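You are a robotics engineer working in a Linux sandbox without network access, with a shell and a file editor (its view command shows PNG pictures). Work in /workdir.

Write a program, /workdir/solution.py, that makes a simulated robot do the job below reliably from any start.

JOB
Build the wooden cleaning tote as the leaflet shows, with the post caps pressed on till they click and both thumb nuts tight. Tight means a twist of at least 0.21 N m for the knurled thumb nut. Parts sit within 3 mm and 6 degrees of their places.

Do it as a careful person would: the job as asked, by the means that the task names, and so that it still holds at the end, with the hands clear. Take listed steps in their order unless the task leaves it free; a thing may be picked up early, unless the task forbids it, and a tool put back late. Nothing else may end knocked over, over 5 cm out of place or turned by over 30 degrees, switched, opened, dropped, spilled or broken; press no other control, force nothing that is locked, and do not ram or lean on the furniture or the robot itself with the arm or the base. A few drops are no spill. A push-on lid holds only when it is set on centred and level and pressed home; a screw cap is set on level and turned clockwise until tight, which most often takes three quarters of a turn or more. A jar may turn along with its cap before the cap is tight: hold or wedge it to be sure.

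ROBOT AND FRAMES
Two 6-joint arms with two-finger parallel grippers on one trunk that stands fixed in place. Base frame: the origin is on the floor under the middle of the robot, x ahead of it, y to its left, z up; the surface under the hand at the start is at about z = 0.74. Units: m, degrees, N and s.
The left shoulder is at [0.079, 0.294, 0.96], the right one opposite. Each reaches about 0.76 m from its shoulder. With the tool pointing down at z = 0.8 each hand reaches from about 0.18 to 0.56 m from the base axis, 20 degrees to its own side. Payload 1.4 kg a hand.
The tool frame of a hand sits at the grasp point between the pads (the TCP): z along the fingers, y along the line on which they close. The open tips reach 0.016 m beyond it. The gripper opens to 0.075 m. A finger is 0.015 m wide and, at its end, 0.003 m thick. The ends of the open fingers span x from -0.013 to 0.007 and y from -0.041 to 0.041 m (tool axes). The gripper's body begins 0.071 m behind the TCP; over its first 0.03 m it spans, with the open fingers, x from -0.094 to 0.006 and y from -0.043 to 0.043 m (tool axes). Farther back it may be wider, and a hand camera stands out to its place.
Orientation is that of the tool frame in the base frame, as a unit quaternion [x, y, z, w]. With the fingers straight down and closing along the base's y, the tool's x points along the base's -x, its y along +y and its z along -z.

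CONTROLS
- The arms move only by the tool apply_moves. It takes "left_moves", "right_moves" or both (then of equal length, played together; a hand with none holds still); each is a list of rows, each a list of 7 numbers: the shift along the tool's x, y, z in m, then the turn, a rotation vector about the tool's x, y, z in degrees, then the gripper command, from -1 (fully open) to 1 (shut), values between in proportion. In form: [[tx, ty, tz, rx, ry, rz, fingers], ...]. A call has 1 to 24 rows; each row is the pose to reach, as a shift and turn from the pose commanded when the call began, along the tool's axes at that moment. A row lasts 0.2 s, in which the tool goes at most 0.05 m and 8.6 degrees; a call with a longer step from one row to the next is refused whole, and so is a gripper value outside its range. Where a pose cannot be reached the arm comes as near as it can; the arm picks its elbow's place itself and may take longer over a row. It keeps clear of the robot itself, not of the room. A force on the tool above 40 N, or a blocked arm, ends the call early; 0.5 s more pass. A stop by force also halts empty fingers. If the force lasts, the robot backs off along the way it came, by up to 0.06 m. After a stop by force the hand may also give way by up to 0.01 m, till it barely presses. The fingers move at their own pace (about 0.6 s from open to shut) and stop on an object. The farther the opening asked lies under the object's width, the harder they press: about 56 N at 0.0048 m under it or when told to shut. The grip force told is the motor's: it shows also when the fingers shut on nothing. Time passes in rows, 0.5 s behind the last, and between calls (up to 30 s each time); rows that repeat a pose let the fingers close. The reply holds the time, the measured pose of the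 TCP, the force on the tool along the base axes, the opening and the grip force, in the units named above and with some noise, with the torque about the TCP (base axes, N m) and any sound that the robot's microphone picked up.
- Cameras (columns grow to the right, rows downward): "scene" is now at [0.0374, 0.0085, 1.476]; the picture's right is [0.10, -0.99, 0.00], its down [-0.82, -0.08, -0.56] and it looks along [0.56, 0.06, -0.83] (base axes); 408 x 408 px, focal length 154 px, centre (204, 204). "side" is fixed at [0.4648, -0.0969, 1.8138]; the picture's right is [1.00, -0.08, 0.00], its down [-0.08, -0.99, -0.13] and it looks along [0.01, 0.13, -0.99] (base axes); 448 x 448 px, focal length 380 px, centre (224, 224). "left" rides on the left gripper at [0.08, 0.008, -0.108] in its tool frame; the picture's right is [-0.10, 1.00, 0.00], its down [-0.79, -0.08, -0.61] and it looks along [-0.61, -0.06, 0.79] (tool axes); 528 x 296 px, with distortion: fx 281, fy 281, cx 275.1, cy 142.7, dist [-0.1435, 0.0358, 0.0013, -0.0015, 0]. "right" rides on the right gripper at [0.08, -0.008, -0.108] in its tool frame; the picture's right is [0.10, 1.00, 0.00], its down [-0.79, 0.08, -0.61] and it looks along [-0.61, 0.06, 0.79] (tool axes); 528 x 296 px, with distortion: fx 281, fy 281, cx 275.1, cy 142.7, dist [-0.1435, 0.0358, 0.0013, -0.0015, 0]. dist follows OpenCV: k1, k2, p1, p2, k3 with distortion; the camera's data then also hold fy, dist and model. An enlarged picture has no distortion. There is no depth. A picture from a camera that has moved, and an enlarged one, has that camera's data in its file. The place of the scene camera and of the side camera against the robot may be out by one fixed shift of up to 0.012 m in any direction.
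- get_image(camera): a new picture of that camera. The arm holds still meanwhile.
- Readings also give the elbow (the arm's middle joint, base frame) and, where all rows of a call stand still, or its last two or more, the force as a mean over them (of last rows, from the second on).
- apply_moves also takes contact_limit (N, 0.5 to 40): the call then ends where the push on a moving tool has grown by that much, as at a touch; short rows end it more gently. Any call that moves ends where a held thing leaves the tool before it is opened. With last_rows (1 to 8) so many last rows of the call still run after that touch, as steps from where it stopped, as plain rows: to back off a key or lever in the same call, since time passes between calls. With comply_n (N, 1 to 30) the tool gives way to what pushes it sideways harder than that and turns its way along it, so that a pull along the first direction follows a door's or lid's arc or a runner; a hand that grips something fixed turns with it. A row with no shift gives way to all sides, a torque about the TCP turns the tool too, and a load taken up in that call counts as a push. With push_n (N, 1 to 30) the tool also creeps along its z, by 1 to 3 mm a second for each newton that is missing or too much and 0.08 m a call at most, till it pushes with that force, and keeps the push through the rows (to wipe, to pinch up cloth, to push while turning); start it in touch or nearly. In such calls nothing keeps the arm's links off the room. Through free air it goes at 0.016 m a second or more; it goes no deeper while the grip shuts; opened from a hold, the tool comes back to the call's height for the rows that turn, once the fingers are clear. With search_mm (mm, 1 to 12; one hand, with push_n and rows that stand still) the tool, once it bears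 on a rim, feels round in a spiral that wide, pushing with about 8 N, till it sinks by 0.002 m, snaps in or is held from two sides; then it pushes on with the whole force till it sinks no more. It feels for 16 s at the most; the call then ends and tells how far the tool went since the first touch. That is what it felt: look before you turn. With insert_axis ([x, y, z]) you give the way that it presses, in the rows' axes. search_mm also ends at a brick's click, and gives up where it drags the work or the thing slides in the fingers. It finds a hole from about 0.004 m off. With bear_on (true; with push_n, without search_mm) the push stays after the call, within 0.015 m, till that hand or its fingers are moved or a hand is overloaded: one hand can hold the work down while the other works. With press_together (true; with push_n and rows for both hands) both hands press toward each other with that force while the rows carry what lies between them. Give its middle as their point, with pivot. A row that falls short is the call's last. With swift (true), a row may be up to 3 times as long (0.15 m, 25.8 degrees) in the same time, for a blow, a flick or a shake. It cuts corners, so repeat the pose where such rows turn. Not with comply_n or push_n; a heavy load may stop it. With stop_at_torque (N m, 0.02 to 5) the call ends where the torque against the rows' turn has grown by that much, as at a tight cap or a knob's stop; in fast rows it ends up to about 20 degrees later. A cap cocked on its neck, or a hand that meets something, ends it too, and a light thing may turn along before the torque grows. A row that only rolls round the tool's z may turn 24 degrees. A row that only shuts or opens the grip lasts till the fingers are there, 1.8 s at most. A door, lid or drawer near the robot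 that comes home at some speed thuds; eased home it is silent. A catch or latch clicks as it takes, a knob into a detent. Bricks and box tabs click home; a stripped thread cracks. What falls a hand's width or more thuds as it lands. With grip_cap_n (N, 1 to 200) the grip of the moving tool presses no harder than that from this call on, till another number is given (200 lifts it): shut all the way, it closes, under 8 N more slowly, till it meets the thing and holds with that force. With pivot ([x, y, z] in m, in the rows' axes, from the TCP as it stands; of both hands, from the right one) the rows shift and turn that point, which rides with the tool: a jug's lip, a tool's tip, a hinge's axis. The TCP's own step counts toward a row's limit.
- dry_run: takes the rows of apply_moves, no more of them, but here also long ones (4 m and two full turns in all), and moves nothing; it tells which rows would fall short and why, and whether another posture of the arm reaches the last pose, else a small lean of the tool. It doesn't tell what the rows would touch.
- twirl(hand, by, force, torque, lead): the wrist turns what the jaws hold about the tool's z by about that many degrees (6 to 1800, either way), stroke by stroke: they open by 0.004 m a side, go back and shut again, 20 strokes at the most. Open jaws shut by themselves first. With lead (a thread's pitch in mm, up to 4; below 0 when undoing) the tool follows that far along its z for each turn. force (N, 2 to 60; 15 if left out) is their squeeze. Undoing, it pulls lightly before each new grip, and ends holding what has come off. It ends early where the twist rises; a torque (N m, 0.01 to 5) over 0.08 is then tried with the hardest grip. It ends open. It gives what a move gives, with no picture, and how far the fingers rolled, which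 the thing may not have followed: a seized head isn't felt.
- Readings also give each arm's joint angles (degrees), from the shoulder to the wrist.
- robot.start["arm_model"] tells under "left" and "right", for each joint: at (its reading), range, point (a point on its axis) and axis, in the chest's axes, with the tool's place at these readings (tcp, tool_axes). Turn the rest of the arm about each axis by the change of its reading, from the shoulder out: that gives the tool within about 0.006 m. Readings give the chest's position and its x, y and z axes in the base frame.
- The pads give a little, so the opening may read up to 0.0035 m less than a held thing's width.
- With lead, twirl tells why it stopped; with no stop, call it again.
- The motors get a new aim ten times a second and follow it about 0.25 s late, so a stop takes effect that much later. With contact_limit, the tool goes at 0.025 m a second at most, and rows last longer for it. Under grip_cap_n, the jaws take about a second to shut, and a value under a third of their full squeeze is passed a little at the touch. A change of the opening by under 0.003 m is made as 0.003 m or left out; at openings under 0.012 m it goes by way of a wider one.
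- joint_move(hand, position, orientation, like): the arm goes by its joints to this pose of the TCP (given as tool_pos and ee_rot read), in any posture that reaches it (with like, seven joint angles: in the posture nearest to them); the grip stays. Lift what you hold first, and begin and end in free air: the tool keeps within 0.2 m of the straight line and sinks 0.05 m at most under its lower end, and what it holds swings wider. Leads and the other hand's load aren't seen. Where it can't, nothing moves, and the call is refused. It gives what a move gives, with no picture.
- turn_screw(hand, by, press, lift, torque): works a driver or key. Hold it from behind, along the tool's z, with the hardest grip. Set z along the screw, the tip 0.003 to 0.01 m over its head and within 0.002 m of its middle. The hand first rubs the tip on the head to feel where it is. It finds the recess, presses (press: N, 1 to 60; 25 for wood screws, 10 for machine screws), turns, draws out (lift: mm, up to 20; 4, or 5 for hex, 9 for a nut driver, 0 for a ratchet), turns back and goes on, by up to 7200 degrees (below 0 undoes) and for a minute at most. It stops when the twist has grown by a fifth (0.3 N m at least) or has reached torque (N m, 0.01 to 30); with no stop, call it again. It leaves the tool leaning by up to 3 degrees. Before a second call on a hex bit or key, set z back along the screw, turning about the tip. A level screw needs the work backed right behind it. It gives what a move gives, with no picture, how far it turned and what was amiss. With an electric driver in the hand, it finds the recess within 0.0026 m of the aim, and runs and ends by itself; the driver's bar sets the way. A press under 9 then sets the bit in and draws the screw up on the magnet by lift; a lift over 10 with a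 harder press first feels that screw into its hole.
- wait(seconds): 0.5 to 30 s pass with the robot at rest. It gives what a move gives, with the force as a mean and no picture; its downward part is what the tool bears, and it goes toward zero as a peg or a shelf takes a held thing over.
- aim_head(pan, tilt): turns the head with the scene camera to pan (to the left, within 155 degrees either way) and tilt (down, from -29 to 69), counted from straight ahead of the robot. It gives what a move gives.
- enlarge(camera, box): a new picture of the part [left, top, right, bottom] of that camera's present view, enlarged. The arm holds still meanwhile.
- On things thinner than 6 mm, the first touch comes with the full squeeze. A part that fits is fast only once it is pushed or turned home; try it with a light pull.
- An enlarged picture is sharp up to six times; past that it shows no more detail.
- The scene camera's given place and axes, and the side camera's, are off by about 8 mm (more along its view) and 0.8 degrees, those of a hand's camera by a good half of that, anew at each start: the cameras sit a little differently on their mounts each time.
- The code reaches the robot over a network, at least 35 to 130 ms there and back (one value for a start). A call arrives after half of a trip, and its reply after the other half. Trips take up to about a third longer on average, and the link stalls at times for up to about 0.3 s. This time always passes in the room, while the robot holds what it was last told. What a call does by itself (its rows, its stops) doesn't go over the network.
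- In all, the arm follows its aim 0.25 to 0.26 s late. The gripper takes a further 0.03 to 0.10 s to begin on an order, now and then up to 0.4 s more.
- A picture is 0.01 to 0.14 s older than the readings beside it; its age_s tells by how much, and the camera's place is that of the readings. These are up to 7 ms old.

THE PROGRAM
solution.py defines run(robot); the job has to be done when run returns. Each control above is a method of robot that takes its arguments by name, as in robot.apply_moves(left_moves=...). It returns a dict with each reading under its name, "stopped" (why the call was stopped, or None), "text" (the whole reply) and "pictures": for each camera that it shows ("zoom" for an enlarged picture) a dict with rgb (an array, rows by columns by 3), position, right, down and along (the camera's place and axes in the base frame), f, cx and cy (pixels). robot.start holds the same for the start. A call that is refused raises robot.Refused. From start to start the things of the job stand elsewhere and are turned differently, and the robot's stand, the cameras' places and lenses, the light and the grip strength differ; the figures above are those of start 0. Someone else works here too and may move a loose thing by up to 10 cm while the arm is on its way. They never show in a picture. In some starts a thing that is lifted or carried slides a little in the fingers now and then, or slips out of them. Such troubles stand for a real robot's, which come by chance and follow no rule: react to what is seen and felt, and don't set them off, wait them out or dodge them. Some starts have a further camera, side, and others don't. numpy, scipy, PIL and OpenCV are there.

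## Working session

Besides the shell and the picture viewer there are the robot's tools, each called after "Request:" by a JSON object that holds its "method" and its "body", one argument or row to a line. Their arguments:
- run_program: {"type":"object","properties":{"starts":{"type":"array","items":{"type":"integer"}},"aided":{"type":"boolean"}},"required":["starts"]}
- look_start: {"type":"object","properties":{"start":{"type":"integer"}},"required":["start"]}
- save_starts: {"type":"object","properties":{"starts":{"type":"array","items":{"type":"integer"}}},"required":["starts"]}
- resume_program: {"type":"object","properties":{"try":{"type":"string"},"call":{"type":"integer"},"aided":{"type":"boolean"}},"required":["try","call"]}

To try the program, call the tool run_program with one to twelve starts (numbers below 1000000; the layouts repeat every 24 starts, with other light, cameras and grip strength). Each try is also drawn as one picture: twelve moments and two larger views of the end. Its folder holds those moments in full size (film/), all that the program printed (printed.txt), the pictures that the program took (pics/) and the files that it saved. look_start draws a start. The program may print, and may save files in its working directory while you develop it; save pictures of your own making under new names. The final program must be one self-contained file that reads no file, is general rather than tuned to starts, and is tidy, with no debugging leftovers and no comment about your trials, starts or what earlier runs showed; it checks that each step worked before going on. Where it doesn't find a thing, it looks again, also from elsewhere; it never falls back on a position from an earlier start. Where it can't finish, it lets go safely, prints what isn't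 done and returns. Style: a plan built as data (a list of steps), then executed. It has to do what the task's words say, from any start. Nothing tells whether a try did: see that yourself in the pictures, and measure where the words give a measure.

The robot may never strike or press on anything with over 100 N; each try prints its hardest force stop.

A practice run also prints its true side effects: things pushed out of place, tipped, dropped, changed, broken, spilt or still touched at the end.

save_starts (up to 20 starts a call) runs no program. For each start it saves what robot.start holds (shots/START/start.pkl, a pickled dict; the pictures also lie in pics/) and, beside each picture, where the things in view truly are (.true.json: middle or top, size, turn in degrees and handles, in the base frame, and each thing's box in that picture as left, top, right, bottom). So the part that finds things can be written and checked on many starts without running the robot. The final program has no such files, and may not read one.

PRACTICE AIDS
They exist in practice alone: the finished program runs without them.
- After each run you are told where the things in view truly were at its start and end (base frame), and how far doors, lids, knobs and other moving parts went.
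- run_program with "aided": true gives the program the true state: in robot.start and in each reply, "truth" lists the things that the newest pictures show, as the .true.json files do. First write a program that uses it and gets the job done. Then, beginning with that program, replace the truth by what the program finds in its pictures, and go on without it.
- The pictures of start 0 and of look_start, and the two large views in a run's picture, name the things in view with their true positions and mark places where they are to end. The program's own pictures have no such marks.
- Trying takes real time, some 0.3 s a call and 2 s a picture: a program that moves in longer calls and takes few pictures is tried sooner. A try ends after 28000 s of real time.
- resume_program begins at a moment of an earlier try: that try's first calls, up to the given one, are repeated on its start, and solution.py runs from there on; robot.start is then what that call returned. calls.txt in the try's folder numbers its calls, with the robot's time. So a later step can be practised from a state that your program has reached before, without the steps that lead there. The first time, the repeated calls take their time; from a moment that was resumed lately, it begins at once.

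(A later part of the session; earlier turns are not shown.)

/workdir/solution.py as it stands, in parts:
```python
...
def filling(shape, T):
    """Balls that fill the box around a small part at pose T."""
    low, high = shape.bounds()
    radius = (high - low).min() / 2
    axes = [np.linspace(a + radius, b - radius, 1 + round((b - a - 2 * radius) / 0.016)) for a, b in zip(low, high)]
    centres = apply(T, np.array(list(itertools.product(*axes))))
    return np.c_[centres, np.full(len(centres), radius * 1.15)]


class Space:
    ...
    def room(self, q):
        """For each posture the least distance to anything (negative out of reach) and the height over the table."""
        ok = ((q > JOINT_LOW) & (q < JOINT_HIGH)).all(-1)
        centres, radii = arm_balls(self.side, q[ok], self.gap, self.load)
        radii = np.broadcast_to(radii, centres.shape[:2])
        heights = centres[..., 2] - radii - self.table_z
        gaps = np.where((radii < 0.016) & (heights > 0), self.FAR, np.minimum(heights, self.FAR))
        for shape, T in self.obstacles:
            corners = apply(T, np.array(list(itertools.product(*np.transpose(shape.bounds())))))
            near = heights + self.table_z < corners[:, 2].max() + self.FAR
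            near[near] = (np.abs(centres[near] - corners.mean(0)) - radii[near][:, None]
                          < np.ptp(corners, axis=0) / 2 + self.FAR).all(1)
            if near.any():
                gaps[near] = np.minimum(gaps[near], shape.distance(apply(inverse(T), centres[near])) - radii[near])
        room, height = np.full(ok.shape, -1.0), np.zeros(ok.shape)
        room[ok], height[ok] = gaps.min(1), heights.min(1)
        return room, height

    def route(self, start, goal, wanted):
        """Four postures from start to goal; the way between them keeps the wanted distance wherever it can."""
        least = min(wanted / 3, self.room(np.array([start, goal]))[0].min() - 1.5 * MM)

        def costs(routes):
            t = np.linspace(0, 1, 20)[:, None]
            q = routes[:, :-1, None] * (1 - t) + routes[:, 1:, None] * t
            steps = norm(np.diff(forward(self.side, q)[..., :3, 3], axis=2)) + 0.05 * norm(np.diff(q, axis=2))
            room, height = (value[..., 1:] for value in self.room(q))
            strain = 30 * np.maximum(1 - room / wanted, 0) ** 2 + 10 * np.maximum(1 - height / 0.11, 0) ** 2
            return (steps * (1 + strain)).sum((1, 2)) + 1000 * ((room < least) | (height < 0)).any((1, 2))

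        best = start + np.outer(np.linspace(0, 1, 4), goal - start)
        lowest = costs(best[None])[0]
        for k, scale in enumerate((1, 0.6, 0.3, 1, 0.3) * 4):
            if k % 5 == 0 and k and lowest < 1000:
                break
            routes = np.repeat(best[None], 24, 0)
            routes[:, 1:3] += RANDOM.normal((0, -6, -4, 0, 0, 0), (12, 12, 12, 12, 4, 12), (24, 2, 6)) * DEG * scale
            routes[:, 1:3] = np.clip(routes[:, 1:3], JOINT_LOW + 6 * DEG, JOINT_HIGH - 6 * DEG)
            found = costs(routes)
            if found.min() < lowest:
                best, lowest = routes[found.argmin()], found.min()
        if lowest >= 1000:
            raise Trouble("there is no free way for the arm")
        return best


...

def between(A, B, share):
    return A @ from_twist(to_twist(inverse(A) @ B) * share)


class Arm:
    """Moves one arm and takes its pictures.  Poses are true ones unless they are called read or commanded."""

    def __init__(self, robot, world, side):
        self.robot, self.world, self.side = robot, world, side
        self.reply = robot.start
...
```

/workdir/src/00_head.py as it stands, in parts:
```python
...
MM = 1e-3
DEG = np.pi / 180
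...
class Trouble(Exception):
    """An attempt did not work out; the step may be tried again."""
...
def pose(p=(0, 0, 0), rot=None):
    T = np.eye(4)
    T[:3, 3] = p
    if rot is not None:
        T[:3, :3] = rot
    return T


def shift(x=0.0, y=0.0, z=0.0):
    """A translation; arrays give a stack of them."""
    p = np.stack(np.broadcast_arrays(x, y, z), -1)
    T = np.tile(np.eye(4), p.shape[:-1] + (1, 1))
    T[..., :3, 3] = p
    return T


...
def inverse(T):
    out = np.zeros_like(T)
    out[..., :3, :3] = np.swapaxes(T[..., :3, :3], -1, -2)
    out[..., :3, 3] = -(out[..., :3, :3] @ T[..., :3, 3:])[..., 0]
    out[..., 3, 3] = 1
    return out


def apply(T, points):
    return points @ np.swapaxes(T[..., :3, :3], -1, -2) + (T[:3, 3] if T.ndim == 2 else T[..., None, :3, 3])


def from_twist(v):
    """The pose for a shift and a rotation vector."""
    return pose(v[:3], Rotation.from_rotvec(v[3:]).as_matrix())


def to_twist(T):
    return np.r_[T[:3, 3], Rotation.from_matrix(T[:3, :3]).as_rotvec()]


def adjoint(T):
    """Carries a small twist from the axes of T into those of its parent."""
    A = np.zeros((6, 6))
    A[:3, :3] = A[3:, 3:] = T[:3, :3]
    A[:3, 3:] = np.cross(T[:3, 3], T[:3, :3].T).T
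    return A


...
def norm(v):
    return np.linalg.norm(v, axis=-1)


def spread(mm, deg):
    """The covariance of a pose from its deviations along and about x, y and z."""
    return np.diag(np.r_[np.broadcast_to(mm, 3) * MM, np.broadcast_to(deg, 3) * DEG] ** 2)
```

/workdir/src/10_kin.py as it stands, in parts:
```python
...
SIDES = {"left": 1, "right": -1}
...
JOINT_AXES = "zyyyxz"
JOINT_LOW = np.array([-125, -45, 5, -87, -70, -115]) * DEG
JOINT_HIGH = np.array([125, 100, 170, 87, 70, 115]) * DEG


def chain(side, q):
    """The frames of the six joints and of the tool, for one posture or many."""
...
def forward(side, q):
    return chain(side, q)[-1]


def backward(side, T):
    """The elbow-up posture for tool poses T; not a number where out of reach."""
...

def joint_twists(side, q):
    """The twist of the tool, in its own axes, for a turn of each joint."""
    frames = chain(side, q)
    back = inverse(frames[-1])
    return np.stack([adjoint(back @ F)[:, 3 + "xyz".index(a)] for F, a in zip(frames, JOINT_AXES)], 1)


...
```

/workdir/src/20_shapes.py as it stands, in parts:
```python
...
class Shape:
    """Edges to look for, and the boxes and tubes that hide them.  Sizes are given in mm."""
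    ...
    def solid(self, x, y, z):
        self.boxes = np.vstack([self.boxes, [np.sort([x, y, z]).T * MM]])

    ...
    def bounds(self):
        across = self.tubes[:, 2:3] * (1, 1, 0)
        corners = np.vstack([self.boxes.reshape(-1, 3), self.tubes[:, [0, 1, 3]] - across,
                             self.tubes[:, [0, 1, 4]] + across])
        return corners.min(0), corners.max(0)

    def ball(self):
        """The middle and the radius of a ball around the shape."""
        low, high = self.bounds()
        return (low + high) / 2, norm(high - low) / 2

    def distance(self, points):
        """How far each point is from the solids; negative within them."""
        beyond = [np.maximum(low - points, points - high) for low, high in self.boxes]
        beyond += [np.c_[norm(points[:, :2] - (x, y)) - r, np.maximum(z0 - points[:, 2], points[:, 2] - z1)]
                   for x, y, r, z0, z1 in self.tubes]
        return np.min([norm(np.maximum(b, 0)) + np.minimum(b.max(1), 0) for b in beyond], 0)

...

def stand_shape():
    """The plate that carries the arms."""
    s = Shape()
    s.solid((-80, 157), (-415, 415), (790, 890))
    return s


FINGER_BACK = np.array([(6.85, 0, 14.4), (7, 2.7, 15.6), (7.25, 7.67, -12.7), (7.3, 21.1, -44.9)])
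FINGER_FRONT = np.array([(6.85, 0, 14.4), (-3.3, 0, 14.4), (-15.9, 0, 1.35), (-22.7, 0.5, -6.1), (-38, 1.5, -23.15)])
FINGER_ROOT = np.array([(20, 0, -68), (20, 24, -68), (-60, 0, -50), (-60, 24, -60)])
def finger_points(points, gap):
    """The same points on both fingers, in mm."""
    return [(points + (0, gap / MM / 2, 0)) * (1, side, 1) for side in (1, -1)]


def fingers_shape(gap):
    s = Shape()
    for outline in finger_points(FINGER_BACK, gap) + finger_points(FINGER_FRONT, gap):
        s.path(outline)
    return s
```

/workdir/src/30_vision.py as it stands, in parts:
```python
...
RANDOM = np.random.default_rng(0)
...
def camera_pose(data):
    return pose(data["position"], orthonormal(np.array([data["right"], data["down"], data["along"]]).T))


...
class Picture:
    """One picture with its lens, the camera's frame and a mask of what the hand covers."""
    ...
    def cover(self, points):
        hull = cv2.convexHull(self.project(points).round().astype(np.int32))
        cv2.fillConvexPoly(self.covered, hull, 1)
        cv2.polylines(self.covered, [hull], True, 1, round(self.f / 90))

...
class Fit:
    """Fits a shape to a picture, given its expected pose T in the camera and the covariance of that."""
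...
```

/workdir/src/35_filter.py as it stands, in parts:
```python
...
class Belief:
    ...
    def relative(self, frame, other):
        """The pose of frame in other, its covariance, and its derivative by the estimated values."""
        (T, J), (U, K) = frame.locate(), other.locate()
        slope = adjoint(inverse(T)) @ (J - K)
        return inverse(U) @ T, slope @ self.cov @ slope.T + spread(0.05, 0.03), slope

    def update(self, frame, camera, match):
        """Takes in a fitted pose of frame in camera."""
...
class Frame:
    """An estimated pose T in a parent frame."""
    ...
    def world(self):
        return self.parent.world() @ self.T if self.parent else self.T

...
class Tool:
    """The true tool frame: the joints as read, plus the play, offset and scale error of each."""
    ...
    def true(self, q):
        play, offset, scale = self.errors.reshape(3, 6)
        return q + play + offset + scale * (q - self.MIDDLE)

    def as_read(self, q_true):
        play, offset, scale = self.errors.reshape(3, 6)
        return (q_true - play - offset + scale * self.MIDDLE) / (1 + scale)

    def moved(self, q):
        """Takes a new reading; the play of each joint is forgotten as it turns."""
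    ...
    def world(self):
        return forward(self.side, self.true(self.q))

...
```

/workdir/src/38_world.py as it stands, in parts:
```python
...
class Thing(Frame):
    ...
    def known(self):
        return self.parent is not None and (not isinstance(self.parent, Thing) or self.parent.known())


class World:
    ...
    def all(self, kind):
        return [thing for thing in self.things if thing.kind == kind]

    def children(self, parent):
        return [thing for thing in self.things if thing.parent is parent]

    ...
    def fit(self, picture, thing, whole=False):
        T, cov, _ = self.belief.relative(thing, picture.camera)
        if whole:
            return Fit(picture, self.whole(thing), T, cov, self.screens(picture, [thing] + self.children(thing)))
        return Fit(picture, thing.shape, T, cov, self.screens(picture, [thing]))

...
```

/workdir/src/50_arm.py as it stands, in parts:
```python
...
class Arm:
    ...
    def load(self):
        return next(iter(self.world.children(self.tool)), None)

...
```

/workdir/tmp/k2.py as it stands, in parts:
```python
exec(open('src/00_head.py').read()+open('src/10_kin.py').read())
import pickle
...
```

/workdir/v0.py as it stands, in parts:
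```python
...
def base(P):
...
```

View /workdir/tmp/m2.png

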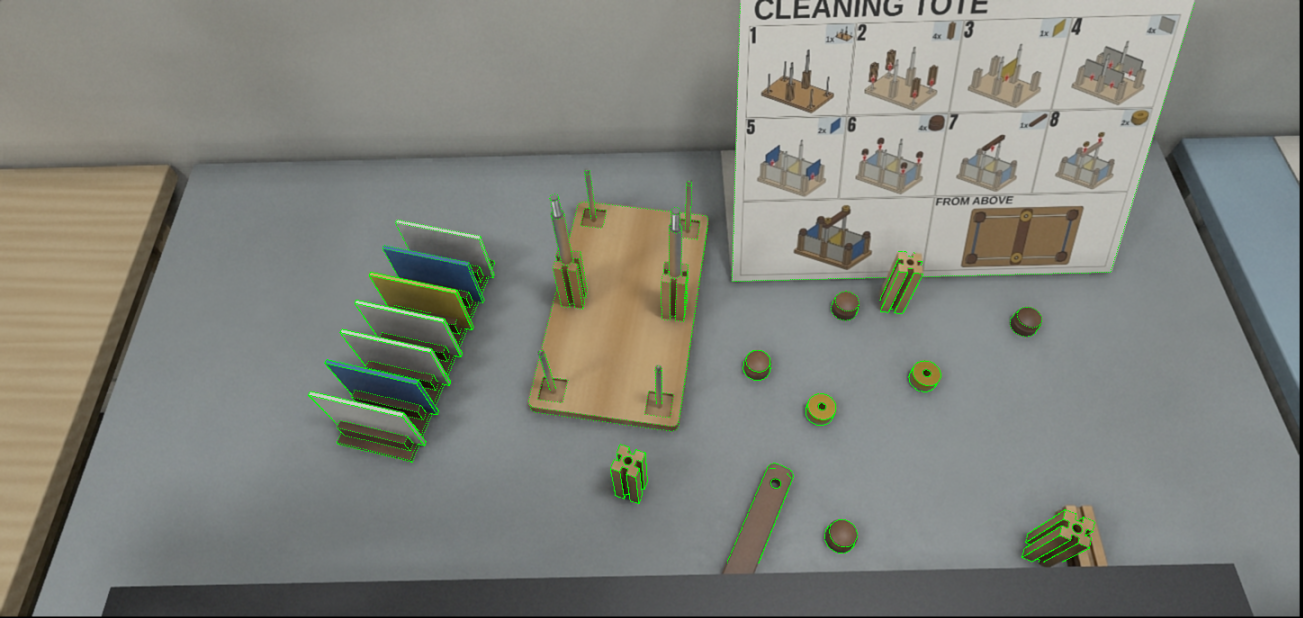

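```bash
cd /workdir && df -h . | tail -1 && du -sh runs shots tmp && rm -f tmp/cams.pkl tmp/fits*.pkl tmp/parts.pkl && python3 - <<'E'
import pickle,numpy as np
np.set_printoptions(precision=3,suppress=True,linewidth=200)
for s in range(12):
    S=pickle.load(open(f'shots/{s}/start.pkl','rb'))
    print(s,S['left_tool_pos'],S['right_tool_pos'],S['head pan, tilt'],[ (k,round(v['f']),v['rgb'].shape[:2]) for k,v in S['pictures'].items()])
print([k for k in S]);print([(j['at'],j['range']) for j in S['arm_model']['left']['joints']] if 'joints' in S['arm_model']['left'] else S['arm_model']['left'])
L=pickle.load(open('runs/007_start0/log.pkl','rb'))
for e in L[:14]: print(e['name'],e['pic']['rgb'].shape,round(e['pic']['f']))
print(L[10]['read'].keys()); print(L[0]['truth'][:2])
E
cat exp.py explib.py | head -90
```

```text
/dev/vda        252G  2.5G   79G   4% /
495M	runs
36M	shots
616M	tmp
0 [0.3332, 0.2044, 0.9688] [0.3202, -0.094, 0.9681] [5.8, 55.8] [('scene', 154, (408, 408)), ('right', 281, (296, 528)), ('left', 281, (296, 528)), ('side', 380, (448, 448))]
1 [0.2195, 0.5116, 0.9681] [0.2917, -0.4099, 0.9653] [11.2, 60.9] [('scene', 166, (408, 408)), ('right', 281, (296, 528)), ('left', 281, (296, 528)), ('side', 374, (448, 448))]
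2 [0.2844, 0.4307, 0.9658] [0.2801, -0.183, 1.0181] [-11.3, 56.3] [('scene', 178, (408, 408)), ('right', 281, (296, 528)), ('left', 281, (296, 528)), ('side', 508, (448, 448))]
3 [0.315, 0.1125, 0.9684] [0.2436, -0.4868, 1.0197] [-5.2, 55.6] [('scene', 170, (408, 408)), ('right', 281, (296, 528)), ('left', 281, (296, 528)), ('side', 615, (448, 448))]
4 [0.2858, 0.4247, 0.9652] [0.3523, -0.1852, 0.967] [2.8, 64.9] [('scene', 159, (408, 408)), ('right', 281, (296, 528)), ('left', 281, (296, 528)), ('side', 564, (448, 448))]
5 [0.3239, 0.2668, 0.9666] [0.295, -0.4105, 0.9649] [2.3, 62.3] [('scene', 157, (408, 408)), ('right', 281, (296, 528)), ('left', 281, (296, 528)), ('side', 558, (448, 448))]
6 [0.2524, 0.1019, 1.0138] [0.3222, -0.0892, 0.968] [0.7, 64.2] [('scene', 153, (408, 408)), ('right', 281, (296, 528)), ('left', 281, (296, 528)), ('side', 390, (448, 448))]
7 [0.2337, 0.4987, 0.9665] [0.2673, -0.0587, 0.9667] [3.2, 59.7] [('scene', 189, (408, 408)), ('right', 281, (296, 528)), ('left', 281, (296, 528)), ('side', 419, (448, 448))]
8 [0.3008, 0.1441, 0.9684] [0.2616, -0.0833, 1.009] [-1.9, 61.5] [('scene', 166, (408, 408)), ('right', 281, (296, 528)), ('left', 281, (296, 528)), ('side', 502, (448, 448))]
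9 [0.2304, 0.3183, 1.0154] [0.2735, -0.0085, 0.969] [16.6, 62.8] [('scene', 162, (408, 408)), ('right', 281, (296, 528)), ('left', 281, (296, 528)), ('side', 456, (448, 448))]
10 [0.2128, 0.513, 0.9663] [0.2719, -0.0102, 0.9674] [4.8, 58.1] [('scene', 210, (408, 408)), ('right', 281, (296, 528)), ('left', 281, (296, 528)), ('side', 561, (448, 448))]
11 [0.2575, 0.096, 1.0211] [0.3426, -0.2001, 0.9685] [-7.9, 61.6] [('scene', 212, (408, 408)), ('right', 281, (296, 528)), ('left', 281, (296, 528)), ('side', 534, (448, 448))]
['stopped', 'text', 't', 'left_tool_pos', 'left_ee_rot', 'left_ft_force', 'left_torque', 'left_finger_gap', 'left_grip_force', 'left_joint angles', 'left_elbow', 'right_tool_pos', 'right_ee_rot', 'right_ft_force', 'right_torque', 'right_finger_gap', 'right_grip_force', 'right_joint angles', 'right_elbow', 'chest position', 'chest axes', 'head pan, tilt', 'pictures', 'arm_model']
{'at': [40.39, 9.89, 0.0, 84.35, 85.24, 90.39, 40.32], 'range': [[-148.0, 173.0], [-88.0, 118.0], [0.0, 0.0], [2.0, 175.0], [-88.0, 88.0], [2.0, 178.0], [-118.0, 118.0]], 'point': [[0.06, 0.3, -0.0409], [0.0752, 0.287, 0.0], [0.0752, 0.287, 0.0], [0.1098, 0.2576, 0.2601], [0.2992, 0.0964, 0.3018], [0.3298, 0.0704, 0.2281], [0.3001, 0.096, 0.1925]], 'axis': [[0.0, 0.0, -1.0], [0.6481, 0.7616, 0.0], [0.0, 0.0, 0.0], [0.6481, 0.7616, 0.0], [0.6481, 0.7616, 0.0], [0.7616, -0.648, 0.009], [-0.0112, 0.0007, 0.9999]], 'slides': [False, False, False, False, False, False, False], 'tcp': [0.2576, 0.0959, 0.061], 'tool_axes': [[-0.9999, 0.0013, -0.0112], [0.0013, 1.0, -0.0007], [0.0112, -0.0007, -0.9999]]}
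scene (408, 408, 3) 154
t00 (408, 408, 3) 860
t01 (408, 408, 3) 872
t02 (408, 408, 3) 872
t03 (408, 408, 3) 860
t10 (408, 408, 3) 860
t11 (408, 408, 3) 872
t12 (408, 408, 3) 872
t13 (408, 408, 3) 860
fl8 (296, 528, 3) 281
fl8z (296, 528, 3) 524
fl0 (296, 528, 3) 281
fl0z (296, 528, 3) 524
fl-10 (296, 528, 3) 281
dict_keys(['stopped', 't', 'left_tool_pos', 'left_ee_rot', 'left_ft_force', 'left_mean force', 'left_torque', 'left_finger_gap', 'left_grip_force', 'left_joint angles', 'left_elbow', 'right_tool_pos', 'right_ee_rot', 'right_ft_force', 'right_mean force', 'right_torque', 'right_finger_gap', 'right_grip_force', 'right_joint angles', 'right_elbow', "left joints allow a turn about the tool's z of", 'chest position', 'chest axes', 'head pan, tilt'])
[{'name': 'tote base', 'centre': [0.555, 0.201, 0.834], 'size': [0.264, 0.154, 0.189], 'yaw': 174.0, 'tilt': 0, 'foot_top_z': [0.74, 0.929]}, {'name': 'grooved post', 'centre': [0.477, -0.415, 0.78], 'size': [0.024, 0.024, 0.08], 'yaw': -153.0, 'tilt': 0, 'foot_top_z': [0.74, 0.82]}]
import sys
def run(robot):
    sys.stdout=open('out.txt','w',buffering=1)
    arms={'left':A(robot,'left'),'right':A(robot,'right')}
    K={s:Kin(robot.start,s) for s in arms}
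    def qof(a): return np.radians(np.array(a.r[a.side+'_joint angles'])[IDX])
    def goq(a,q):
        q0=qof(a);n=int(np.abs(q-q0).max()/0.12)+1;rows=[];C=np.linalg.inv(a.cmd)
        for k in range(1,n+1):
            T=K[a.side].fk(q0+(q-q0)*k/n);D=C@T
            rows.append(T)
        prev=a.cmd;path=[]
        for T in rows:
            D=np.linalg.inv(prev)@T;rv=Rot.from_matrix(D[:3,:3]).as_rotvec();m=int(max(np.linalg.norm(D[:3,3])/.045,np.linalg.norm(rv)/.14))+1
            path+=[prev@pose(D[:3,3]*j/m,Rot.from_rotvec(rv*j/m).as_matrix()) for j in range(1,m+1)];prev=T
        for i in range(0,len(path),12):
            C=np.linalg.inv(a.cmd)
            a.r=robot.apply_moves(**{a.side+'_moves':[[*(C@T)[:3,3],*Rot.from_matrix((C@T)[:3,:3]).as_rotvec(degrees=True),a.g] for T in path[i:i+12]]});a.cmd=path[i:i+12][-1]
    park=np.radians([-85,-3,108,75,90,0])
    for a in arms.values(): goq(a,park);a.show('park')
    r=robot.aim_head(pan=0,tilt=61)
    sc=snap(robot,'scene','scene');f=sc['f']
    for j,v in enumerate((-.17,.15)):
        for i,u in enumerate((-.6,-.2,.2,.6)):
            h=.235
            snap(robot,'t%d%d'%(j,i),'scene',[round(204+f*(u-h)),round(204+f*(v-h)),round(204+f*(u+h)),round(204+f*(v+h))])
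    B=[t for t in robot.start['truth'] if t['name']=='tote base'][0];c=np.r_[B['centre'][:2],0.76]
    rng=np.random.default_rng(int(c[0]*1000))
    for s,a in arms.items():
        sg=1 if s=='left' else -1
        q,_=K[s].ik(pose([0.33,sg*0.26,0.955],down(0,0)));goq(a,q)
        for g in(0.8,0,-1):
            a.grip(g);snap(robot,'f%s%d'%(s[0],g*10),s,arm=a)
            if g>=0: snap(robot,'f%s%dz'%(s[0],g*10),s,[140,80,410,230],arm=a)
        n=0
        for _ in range(20000):
            q=np.radians([rng.uniform(-30,85),rng.uniform(-20,55),rng.uniform(35,130),rng.uniform(35,86),rng.uniform(65,115),rng.uniform(-90,90)])
            T=K[s].fk(q);p=T[:3,3]
            if not(0.965<p[2]<1.02) or T[2,2]>-0.85 or p[0]<0.2 or p[0]>0.5:continue
            d=T[:3,:3].T@(c-p)-[0.08,0,-0.108];ang=np.degrees(np.arctan2(-d[0],d[2]))
            if not(18<ang<40) or abs(d[1])>0.35*np.linalg.norm(d):continue
            goq(a,q);a.show();snap(robot,'c%s%02d'%(s[0],n),s,arm=a);n+=1
            if n==8:break
        goq(a,park)
import numpy as np, cv2, time, pickle
from scipy.spatial.transform import Rotation as Rot
np.set_printoptions(precision=4,suppress=True,linewidth=200)
def pose(p,R):
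    T=np.eye(4);T[:3,:3]=R;T[:3,3]=p;return T
def down(yaw=0,tilt=0,roll=0):
    return Rot.from_euler('z',yaw,degrees=True).as_matrix()@np.diag([-1,1,-1.])@Rot.from_euler('y',-tilt,degrees=True).as_matrix()@Rot.from_euler('x',roll,degrees=True).as_matrix()
class A:
    def __init__(s,robot,side):
        s.robot=robot;s.side=side;s.r=robot.start;s.cmd=s.read();s.g=-1 if s.r[side+'_finger_gap']>0.07 else 1
    def read(s):
        return pose(s.r[s.side+'_tool_pos'],Rot.from_quat(s.r[s.side+'_ee_rot']).as_matrix())
    def rel(s,D,step=0.03,astep=7,**kw):
        t=D[:3,3];rv=Rot.from_matrix(D[:3,:3]).as_rotvec(degrees=True)
        n=max(1,int(np.ceil(max(np.linalg.norm(t)/step,np.linalg.norm(rv)/astep))))
        if n>24:
            H=pose(t/2,Rot.from_rotvec(rv/2,degrees=True).as_matrix())
            s.rel(H,step,astep,**kw); return s.rel(np.linalg.inv(H)@D,step,astep,**kw)
        rows=[[*map(float,t*k/n),*map(float,rv*k/n),s.g] for k in range(1,n+1)]
        s.r=s.robot.apply_moves(**{s.side+'_moves':rows},**kw)
        s.cmd=s.cmd@D
        if s.r['stopped']: print('STOPPED',s.r['stopped']); s.cmd=s.read()
        return s.r
    def go(s,p,R,**kw):
        return s.rel(np.linalg.inv(s.cmd)@pose(p,R),**kw)
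    def grip(s,g,**kw):
        s.g=g; s.r=s.robot.apply_moves(**{s.side+'_moves':[[0,0,0,0,0,0,g]]},**kw); return s.r
    def show(s,tag=''):
        r=s.r;k=s.side
        print(tag,r['t'],r[k+'_tool_pos'],r[k+'_ee_rot'],'F',r[k+'_ft_force'],'q',r[k+'_joint angles'],'gap',r[k+'_finger_gap'],r[k+'_grip_force'],r['stopped'])
LOG=[]
def snap(robot,name,cam,box=None,arm=None):
    r=robot.get_image(camera=cam) if box is None else robot.enlarge(camera=cam,box=box)
    p=r['pictures'][cam if box is None else 'zoom']
    cv2.imwrite(name+'.png',p['rgb'][:,:,::-1])
    rd={k:v for k,v in arm.r.items() if k not in('text','pictures','truth')} if arm else None
    LOG.append(dict(name=name,cam=cam,pic=p,read=rd,truth=r.get('truth'),cmd=arm.cmd.copy() if arm else None))
    pickle.dump(LOG,open('log.pkl','wb'))
    return p
def proj(p,X):
    d=np.asarray(X)-p['position']; z=d@p['along']
    return np.stack([p['cx']+p['f']*(d@p['right'])/z,p['cy']+p['f']*(d@p['down'])/z],-1)
```

```bash
cd /workdir && python3 - <<'E'
import re
p='src/10_kin.py';s=open(p).read()
s=s.replace('''JOINT_LOW = np.array([-125, -45, 5, -87, -70, -115]) * DEG
JOINT_HIGH = np.array([125, 100, 170, 87, 70, 115]) * DEG
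''','''JOINT_LOW = np.array([-125, -45, 32, -87, -70, -115]) * DEG
JOINT_HIGH = np.array([125, 100, 170, 87, 70, 115]) * DEG
JOINT_EASE = np.array([20, 15, 28, 10, 30, 20]) * DEG
''')
s=s.replace('''def joint_twists(side, q):''','''def strain(q):
    """How near postures come to the ends of the joints' ranges; infinite beyond them."""
    spare = np.minimum(q - JOINT_LOW, JOINT_HIGH - q) / JOINT_EASE
    return np.where((spare > 0.1).all(-1), 2 * (np.maximum(1 - spare, 0) ** 2).sum(-1), np.inf)


def joint_twists(side, q):''')
open(p,'w').write(s)
p='src/00_head.py';s=open(p).read()
s=s.replace('''def adjoint(T):''','''def between(A, B, share):
    return A @ from_twist(to_twist(inverse(A) @ B) * share)


def raised(T, height):
    return shift(z=height) @ T


def adjoint(T):''')
open(p,'w').write(s)
p='src/20_shapes.py';s=open(p).read()
s=s.replace('''    def ball(self):''','''    def corners(self):
        return np.array(list(itertools.product(*np.transpose(self.bounds()))))

    def ball(self):''')
s=s.replace('''def stand_shape():
    """The plate that carries the arms."""
    s = Shape()
    s.solid((-80, 157), (-415, 415), (790, 890))
    return s
''','''def box_shape(x, y, z):
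    s = Shape()
    s.solid(x, y, z)
    return s


STAND = box_shape((-80, 157), (-415, 415), (790, 890))
UNSEEN = box_shape((250, 750), (-400, 400), (740, 930))
''')
open(p,'w').write(s)
p='src/38_world.py';s=open(p).read()
s=s.replace('stand_shape()','STAND')
open(p,'w').write(s)
E
cat > src/40_space.py <<'E'
# -------------------------------------------------------------- free space

def balls(radius, *points):
    return np.array([(*p, radius) for p in points], float)


FINGER_BALLS = np.vstack([
    balls(1.5, (5.5, 1.5, 14.5), (-2, 1.5, 13.5), (-8, 1.5, 7.5), (-14, 1.5, 1)),
    balls(2.5, (4.5, 2.5, 6), (-3, 2.5, 3)),
    balls(3.5, (3.5, 3.5, -3), (-7, 3.5, -5), (-18, 3.5, -7)),
    balls(5, (2, 5, -15), (-11, 5, -16), (-25, 5, -17)),
    balls(8, (0, 8, -30), (-17, 8, -30), (-34, 8, -30)),
    balls(11, (0, 11, -47), (-22, 11, -47), (-46, 11, -47), (8, 11, -60), (-18, 11, -66), (-42, 11, -66),
          (-66, 11, -72), (-86, 11, -74))])
HAND_BALLS = np.vstack([
    balls(15, *itertools.product((-81, -56, -32, -7), (-30, 0, 30), (-86,))),
    balls(45, (-44, 0, -125), (-44, 0, -166)),
    balls(10, (12, 0, -124), (30, 0, -124), (48, 0, -123), (66, 0, -123))])
WRIST_BALLS = balls(38, (-45, 0, 74)) * MM
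FOREARM_BALLS = balls(45, (0, 0, 0), (-60, 0, 70), (-60, 0, 130), (-60, 0, 190), (-60, 0, 245)) * MM


def filling(shape, T):
    """Balls that fill the box around a small part at pose T."""
    low, high = shape.bounds()
    radius = (high - low).min() / 2
    axes = [np.linspace(a + radius, b - radius, 1 + round((b - a - 2 * radius) / 0.016)) for a, b in zip(low, high)]
    centres = apply(T, np.array(list(itertools.product(*axes))))
    return np.c_[centres, np.full(len(centres), radius * 1.1)]


class Space:
    """The room that an arm has with a given opening and load, among the known things but those named."""

    FAR = 0.04

    def __init__(self, world, tool, gap, load=None, but=()):
        self.tool, self.side, self.table_z = tool, tool.side, world.table.world()[2, 3]
        self.obstacles = [(thing.shape, thing.world()) for thing in world.things
                          if thing.known() and thing is not load and thing not in but]
        if not world.base.known():
            self.obstacles.append((UNSEEN, np.eye(4)))
        fingers = [np.c_[points, FINGER_BALLS[:, 3]] for points in finger_points(FINGER_BALLS[:, :3], gap)]
        hand = np.vstack([*fingers, HAND_BALLS, balls(21, (88, 8 * SIDES[self.side], -119))]) * MM
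        carried = filling(load.shape, load.T) if load else np.zeros((0, 4))
        self.parts = ((6, np.vstack([carried, hand])), (3, WRIST_BALLS), (2, FOREARM_BALLS))
        self.radii = np.concatenate([part[:, 3] for _, part in self.parts])
        self.may_touch = (self.radii < 4 * MM) | (np.arange(len(self.radii)) < len(carried))

    def room(self, q):
        """For each posture the least distance to anything (negative out of reach) and the height over the table."""
        read = self.tool.as_read(q)
        ok = ((read > JOINT_LOW - 8 * DEG) & (read < JOINT_HIGH + 2 * DEG)).all(-1)
        room, height = np.full(ok.shape, -1.0), np.zeros(ok.shape)
        frames = chain(self.side, q[ok])
        centres = np.concatenate([apply(frames[k], part[:, :3]) for k, part in self.parts], -2)
        radii = np.broadcast_to(self.radii, centres.shape[:2])
        heights = centres[..., 2] - radii - self.table_z
        gaps = np.where(self.may_touch & (heights > 0), self.FAR, np.minimum(heights, self.FAR))
        for shape, T in self.obstacles:
            corners = apply(T, shape.corners())
            near = heights + self.table_z < corners[:, 2].max() + self.FAR
            near[near] = (np.abs(centres[near] - corners.mean(0)) - radii[near][:, None]
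                          < np.ptp(corners, axis=0) / 2 + self.FAR).all(1)
            if near.any():
                gaps[near] = np.minimum(gaps[near], shape.distance(apply(inverse(T), centres[near])) - radii[near])
        room[ok], height[ok] = gaps.min(1), heights.min(1)
        return room, height

    def reach(self, T, heights=(0,)):
        """The strain of holding the tool at poses T, each raised by each of the heights."""
        return np.max([strain(self.tool.as_read(backward(self.side, raised(T, h)))) for h in heights], 0)

    def effort(self, T, heights=(0,), wanted=0.015):
        """The same, plus a cost for having less room than wanted; infinite where the arm does not fit."""
        cost = self.reach(T, heights)
        ok = np.isfinite(cost)
        if ok.any():
            room = self.room(backward(self.side, np.array([raised(T[ok], h) for h in heights])))[0].min(0)
            cost[ok] += np.where(room > wanted / 10, 3 * np.maximum(1 - room / wanted, 0) ** 2, np.inf)
        return cost

    def route(self, start, goal, wanted=0.03):
        """Four postures from start to goal; the way between them keeps the wanted distance wherever it can."""
        ends = self.room(np.array([start, goal]))
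        least = min(wanted / 2.5, ends[0].min() - 1.5 * MM)

        def costs(routes):
            t = np.linspace(0, 1, count)[:, None]
            q = routes[:, :-1, None] * (1 - t) + routes[:, 1:, None] * t
            steps = norm(np.diff(forward(self.side, q)[..., :3, 3], axis=2)) + 0.05 * norm(np.diff(q, axis=2))
            room, height = (value[..., 1:] for value in self.room(q))
            burden = 30 * np.maximum(1 - room / wanted, 0) ** 2 + 10 * np.maximum(1 - height / 0.11, 0) ** 2
            blocked = ((room < least) | (height < min(0, ends[1].min() - MM))).any((1, 2))
            return (steps * (1 + burden)).sum((1, 2)) + 1000 * blocked, (steps * burden).sum((1, 2))

        best = start + np.outer(np.linspace(0, 1, 4), goal - start)
        count = int(np.clip(norm(goal - start) / (5 * DEG), 8, 22))
        (lowest,), (burden,) = costs(best[None])
        for k, scale in enumerate((1, 0.6, 0.3, 0.6) * 6):
            if lowest < 1000 and (burden < 0.15 or k >= 4):
                break
            routes = np.repeat(best[None], 16, 0)
            routes[:, 1:3] += RANDOM.normal((0, -6, -4, 0, 0, 0), (12, 12, 12, 12, 4, 12), (16, 2, 6)) * DEG * scale
            routes[:, 1:3] = np.clip(routes[:, 1:3], JOINT_LOW + 6 * DEG, JOINT_HIGH - 6 * DEG)
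            found, burdens = costs(routes)
            if found.min() < lowest:
                best, lowest, burden = routes[found.argmin()], found.min(), burdens[found.argmin()]
        if lowest >= 1000:
            raise Trouble("there is no free way for the arm")
        return best


E
cat > src/50_arm.py <<'E'
# --------------------------------------------------------------------- arm

FULL_GAP = 0.075
PARKED = np.array([85, -3, 108, 75, 0, 0]) * DEG
FAST, STEADY, GENTLE = 0.15, 0.06, 0.025


class Arm:
    """Moves one arm and takes its pictures.  Poses are true ones unless they are called read or commanded."""

    def __init__(self, robot, world, side):
        self.robot, self.world, self.side = robot, world, side
        self.reply = robot.start
        self.command = self.read()
        self.opening = self.gap()
        self.parked = False
        self.tool = Tool(world.belief, side, backward(side, self.command))
        self.mount = inverse(self.command) @ camera_pose(robot.start["pictures"][side])
        self.camera = Frame(world.belief, self.tool, self.mount, spread((3, 3, 5.5), 0.3))

    def read(self):
        turned = Rotation.from_quat(self.reply[self.side + "_ee_rot"]).as_matrix()
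        return pose(self.reply[self.side + "_tool_pos"], turned)

    def gap(self):
        return self.reply[self.side + "_finger_gap"]

    def load(self):
        return next(iter(self.world.children(self.tool)), None)

    def space(self, gap=None, but=()):
        return Space(self.world, self.tool, self.gap() if gap is None else gap, self.load(), but)

    def aim(self, T):
        """What is read when the tool truly is at T."""
        q = backward(self.side, T)
        if not np.isfinite(q).all():
            raise Trouble("a place is out of reach")
        return forward(self.side, self.tool.as_read(q))

    def note(self, reply):
        self.reply, self.parked = reply, False
        q = backward(self.side, self.read())
        if np.isfinite(q).all():
            self.tool.moved(q)

    def send(self, commands, **options):
        """Plays a row for each commanded pose, and more rows where a step is too long for one."""
        fingers = float(np.clip(1 - 2 * self.opening / FULL_GAP, -1, 1))
        poses = []
        for A, B in zip([self.command, *commands], commands):
            step = to_twist(inverse(A) @ B)
            count = 1 + int(max(norm(step[:3]) / 0.04, norm(step[3:]) / (7.5 * DEG)))
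            poses += [between(A, B, (k + 1) / count) for k in range(count)]
        for first in range(0, len(poses), 24):
            batch = poses[first:first + 24]
            twists = [to_twist(inverse(self.command) @ T) for T in batch]
            rows = [[*map(float, v[:3]), *map(float, v[3:] / DEG), fingers] for v in twists]
            self.note(self.robot.apply_moves(**{self.side + "_moves": rows}, **options))
            self.command = self.read() if self.reply["stopped"] or options else batch[-1]
            if self.reply["stopped"] and not options:
                raise Trouble("the arm was stopped: " + str(self.reply["stopped"]))

    def follow(self, commands, speed):
        """Leads the command through some poses, at a speed in m/s, starting and ending gently."""
        commands = [self.command, *commands]
        legs = [to_twist(inverse(A) @ B) for A, B in zip(commands, commands[1:])]
        marks = np.cumsum([0] + [max(norm(v[:3]), 0.25 * norm(v[3:]), 1e-9) for v in legs])
        count = int(np.ceil(marks[-1] / (0.2 * speed))) + 2 * (marks[-1] > 0.02)
        pace = np.minimum(np.minimum(np.arange(count) + 1, count - np.arange(count)), 3)
        places = np.interp(np.cumsum(pace) / pace.sum() * marks[-1], marks, np.arange(len(marks)))
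        self.send([between(commands[k], commands[k + 1], t - k) for t in places for k in [min(int(t), len(legs) - 1)]])

    def swing(self, q):
        """Goes round all that is known to a posture."""
        route = self.space(max(self.gap(), self.opening)).route(self.tool.true(self.tool.q), q)
        postures = [a + (b - a) * t for a, b in zip(route, route[1:]) for t in np.linspace(0, 1, 11)[1:]]
        self.command = self.read()
        self.follow([forward(self.side, self.tool.as_read(q)) for q in postures], FAST)

    def travel(self, T):
        self.swing(self.tool.true(backward(self.side, self.aim(T))))

    def park(self):
        if not self.parked:
            self.swing(PARKED * (SIDES[self.side], 1, 1, 1, 1, 1))
            self.parked = True

    def glide(self, T, speed=STEADY):
        """Goes straight to T, by as much as the tool is away from it."""
        start = self.tool.world()
        self.command = self.read()
        self.follow([self.aim(between(start, T, share)) for share in (0.25, 0.5, 0.75, 1)], speed)

    def rise(self, height, speed=STEADY):
        """Goes straight up, as far as the arm reaches."""
        start = self.tool.world()
        heights = [h for h in np.linspace(height, 0, 9) if np.isfinite(backward(self.side, raised(start, h))).all()]
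        self.glide(raised(start, heights[0]), speed)

    def miss(self, T, points):
        """How far points that ride with the tool are from where they would be with the tool at T."""
        return apply(self.tool.world(), points) - apply(T, points)

    def settle(self, T, points, across, height, tries=6):
        """Works against sag and friction until the points are within the given distances of their places."""
        for _ in range(tries):
            miss = self.miss(T, points)
            if norm(miss[:, :2]).max() < across and np.abs(miss[:, 2]).max() < height:
                return True
            self.send([self.command @ from_twist(0.75 * to_twist(inverse(self.read()) @ self.aim(T)))])
        return False

    def grip(self, opening):
        self.opening = opening
        self.send([self.command])

    def snap(self, box=None):
        if box is None:
            data = self.robot.get_image(camera=self.side)["pictures"][self.side]
        else:
            data = self.robot.enlarge(camera=self.side, box=[int(v) for v in box])["pictures"]["zoom"]
        self.tool.moved(backward(self.side, camera_pose(data) @ inverse(self.mount)))
        return Picture(data, self.camera)

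    def look(self, around=None, radius=0.0):
        """A picture with the hand masked out, enlarged around a point if one is given."""
        box = None
        if around is not None:
            lens = self.robot.start["pictures"][self.side]
            point = apply(inverse(self.camera.world()), around)
            size = np.array(lens["rgb"].shape[1::-1])
            half = size * np.clip(lens["f"] * radius / point[2] / size[1], 0.1, 0.5)
            middle = np.clip(point[:2] / point[2] * lens["f"] + (lens["cx"], lens["cy"]), half, size - half)
            box = np.r_[middle - half, middle + half]
        picture = self.snap(box)
        tips = np.vstack([FINGER_BACK[:3], FINGER_FRONT[:4]])
        roots = np.vstack([FINGER_BACK[2:], FINGER_FRONT[3:], FINGER_ROOT, [(7, 0, -13)]])
        body = np.array([(x, y, z) for x, z in ((-60, -25), (-40, -100)) for y in (-100, 100)])
        for points in finger_points(tips, self.gap()) + finger_points(roots, self.gap()) + [body]:
            picture.cover(apply(inverse(self.camera.T), points * MM))
        return picture

    def find_fingers(self):
        """Learns where the camera sits on the hand."""
        for opening, box in ((0.008, (140, 80, 410, 230)), (0.037, (140, 80, 410, 230)), (FULL_GAP, None)):
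            self.grip(opening)
            picture = self.snap(box)
            match = Fit(picture, fingers_shape(self.gap()), *self.world.belief.relative(self.tool, self.camera)[:2]).best()
            if match and match.score > 0.6:
                self.world.belief.update(self.tool, self.camera, match)


E
```

```text
(no output)
```

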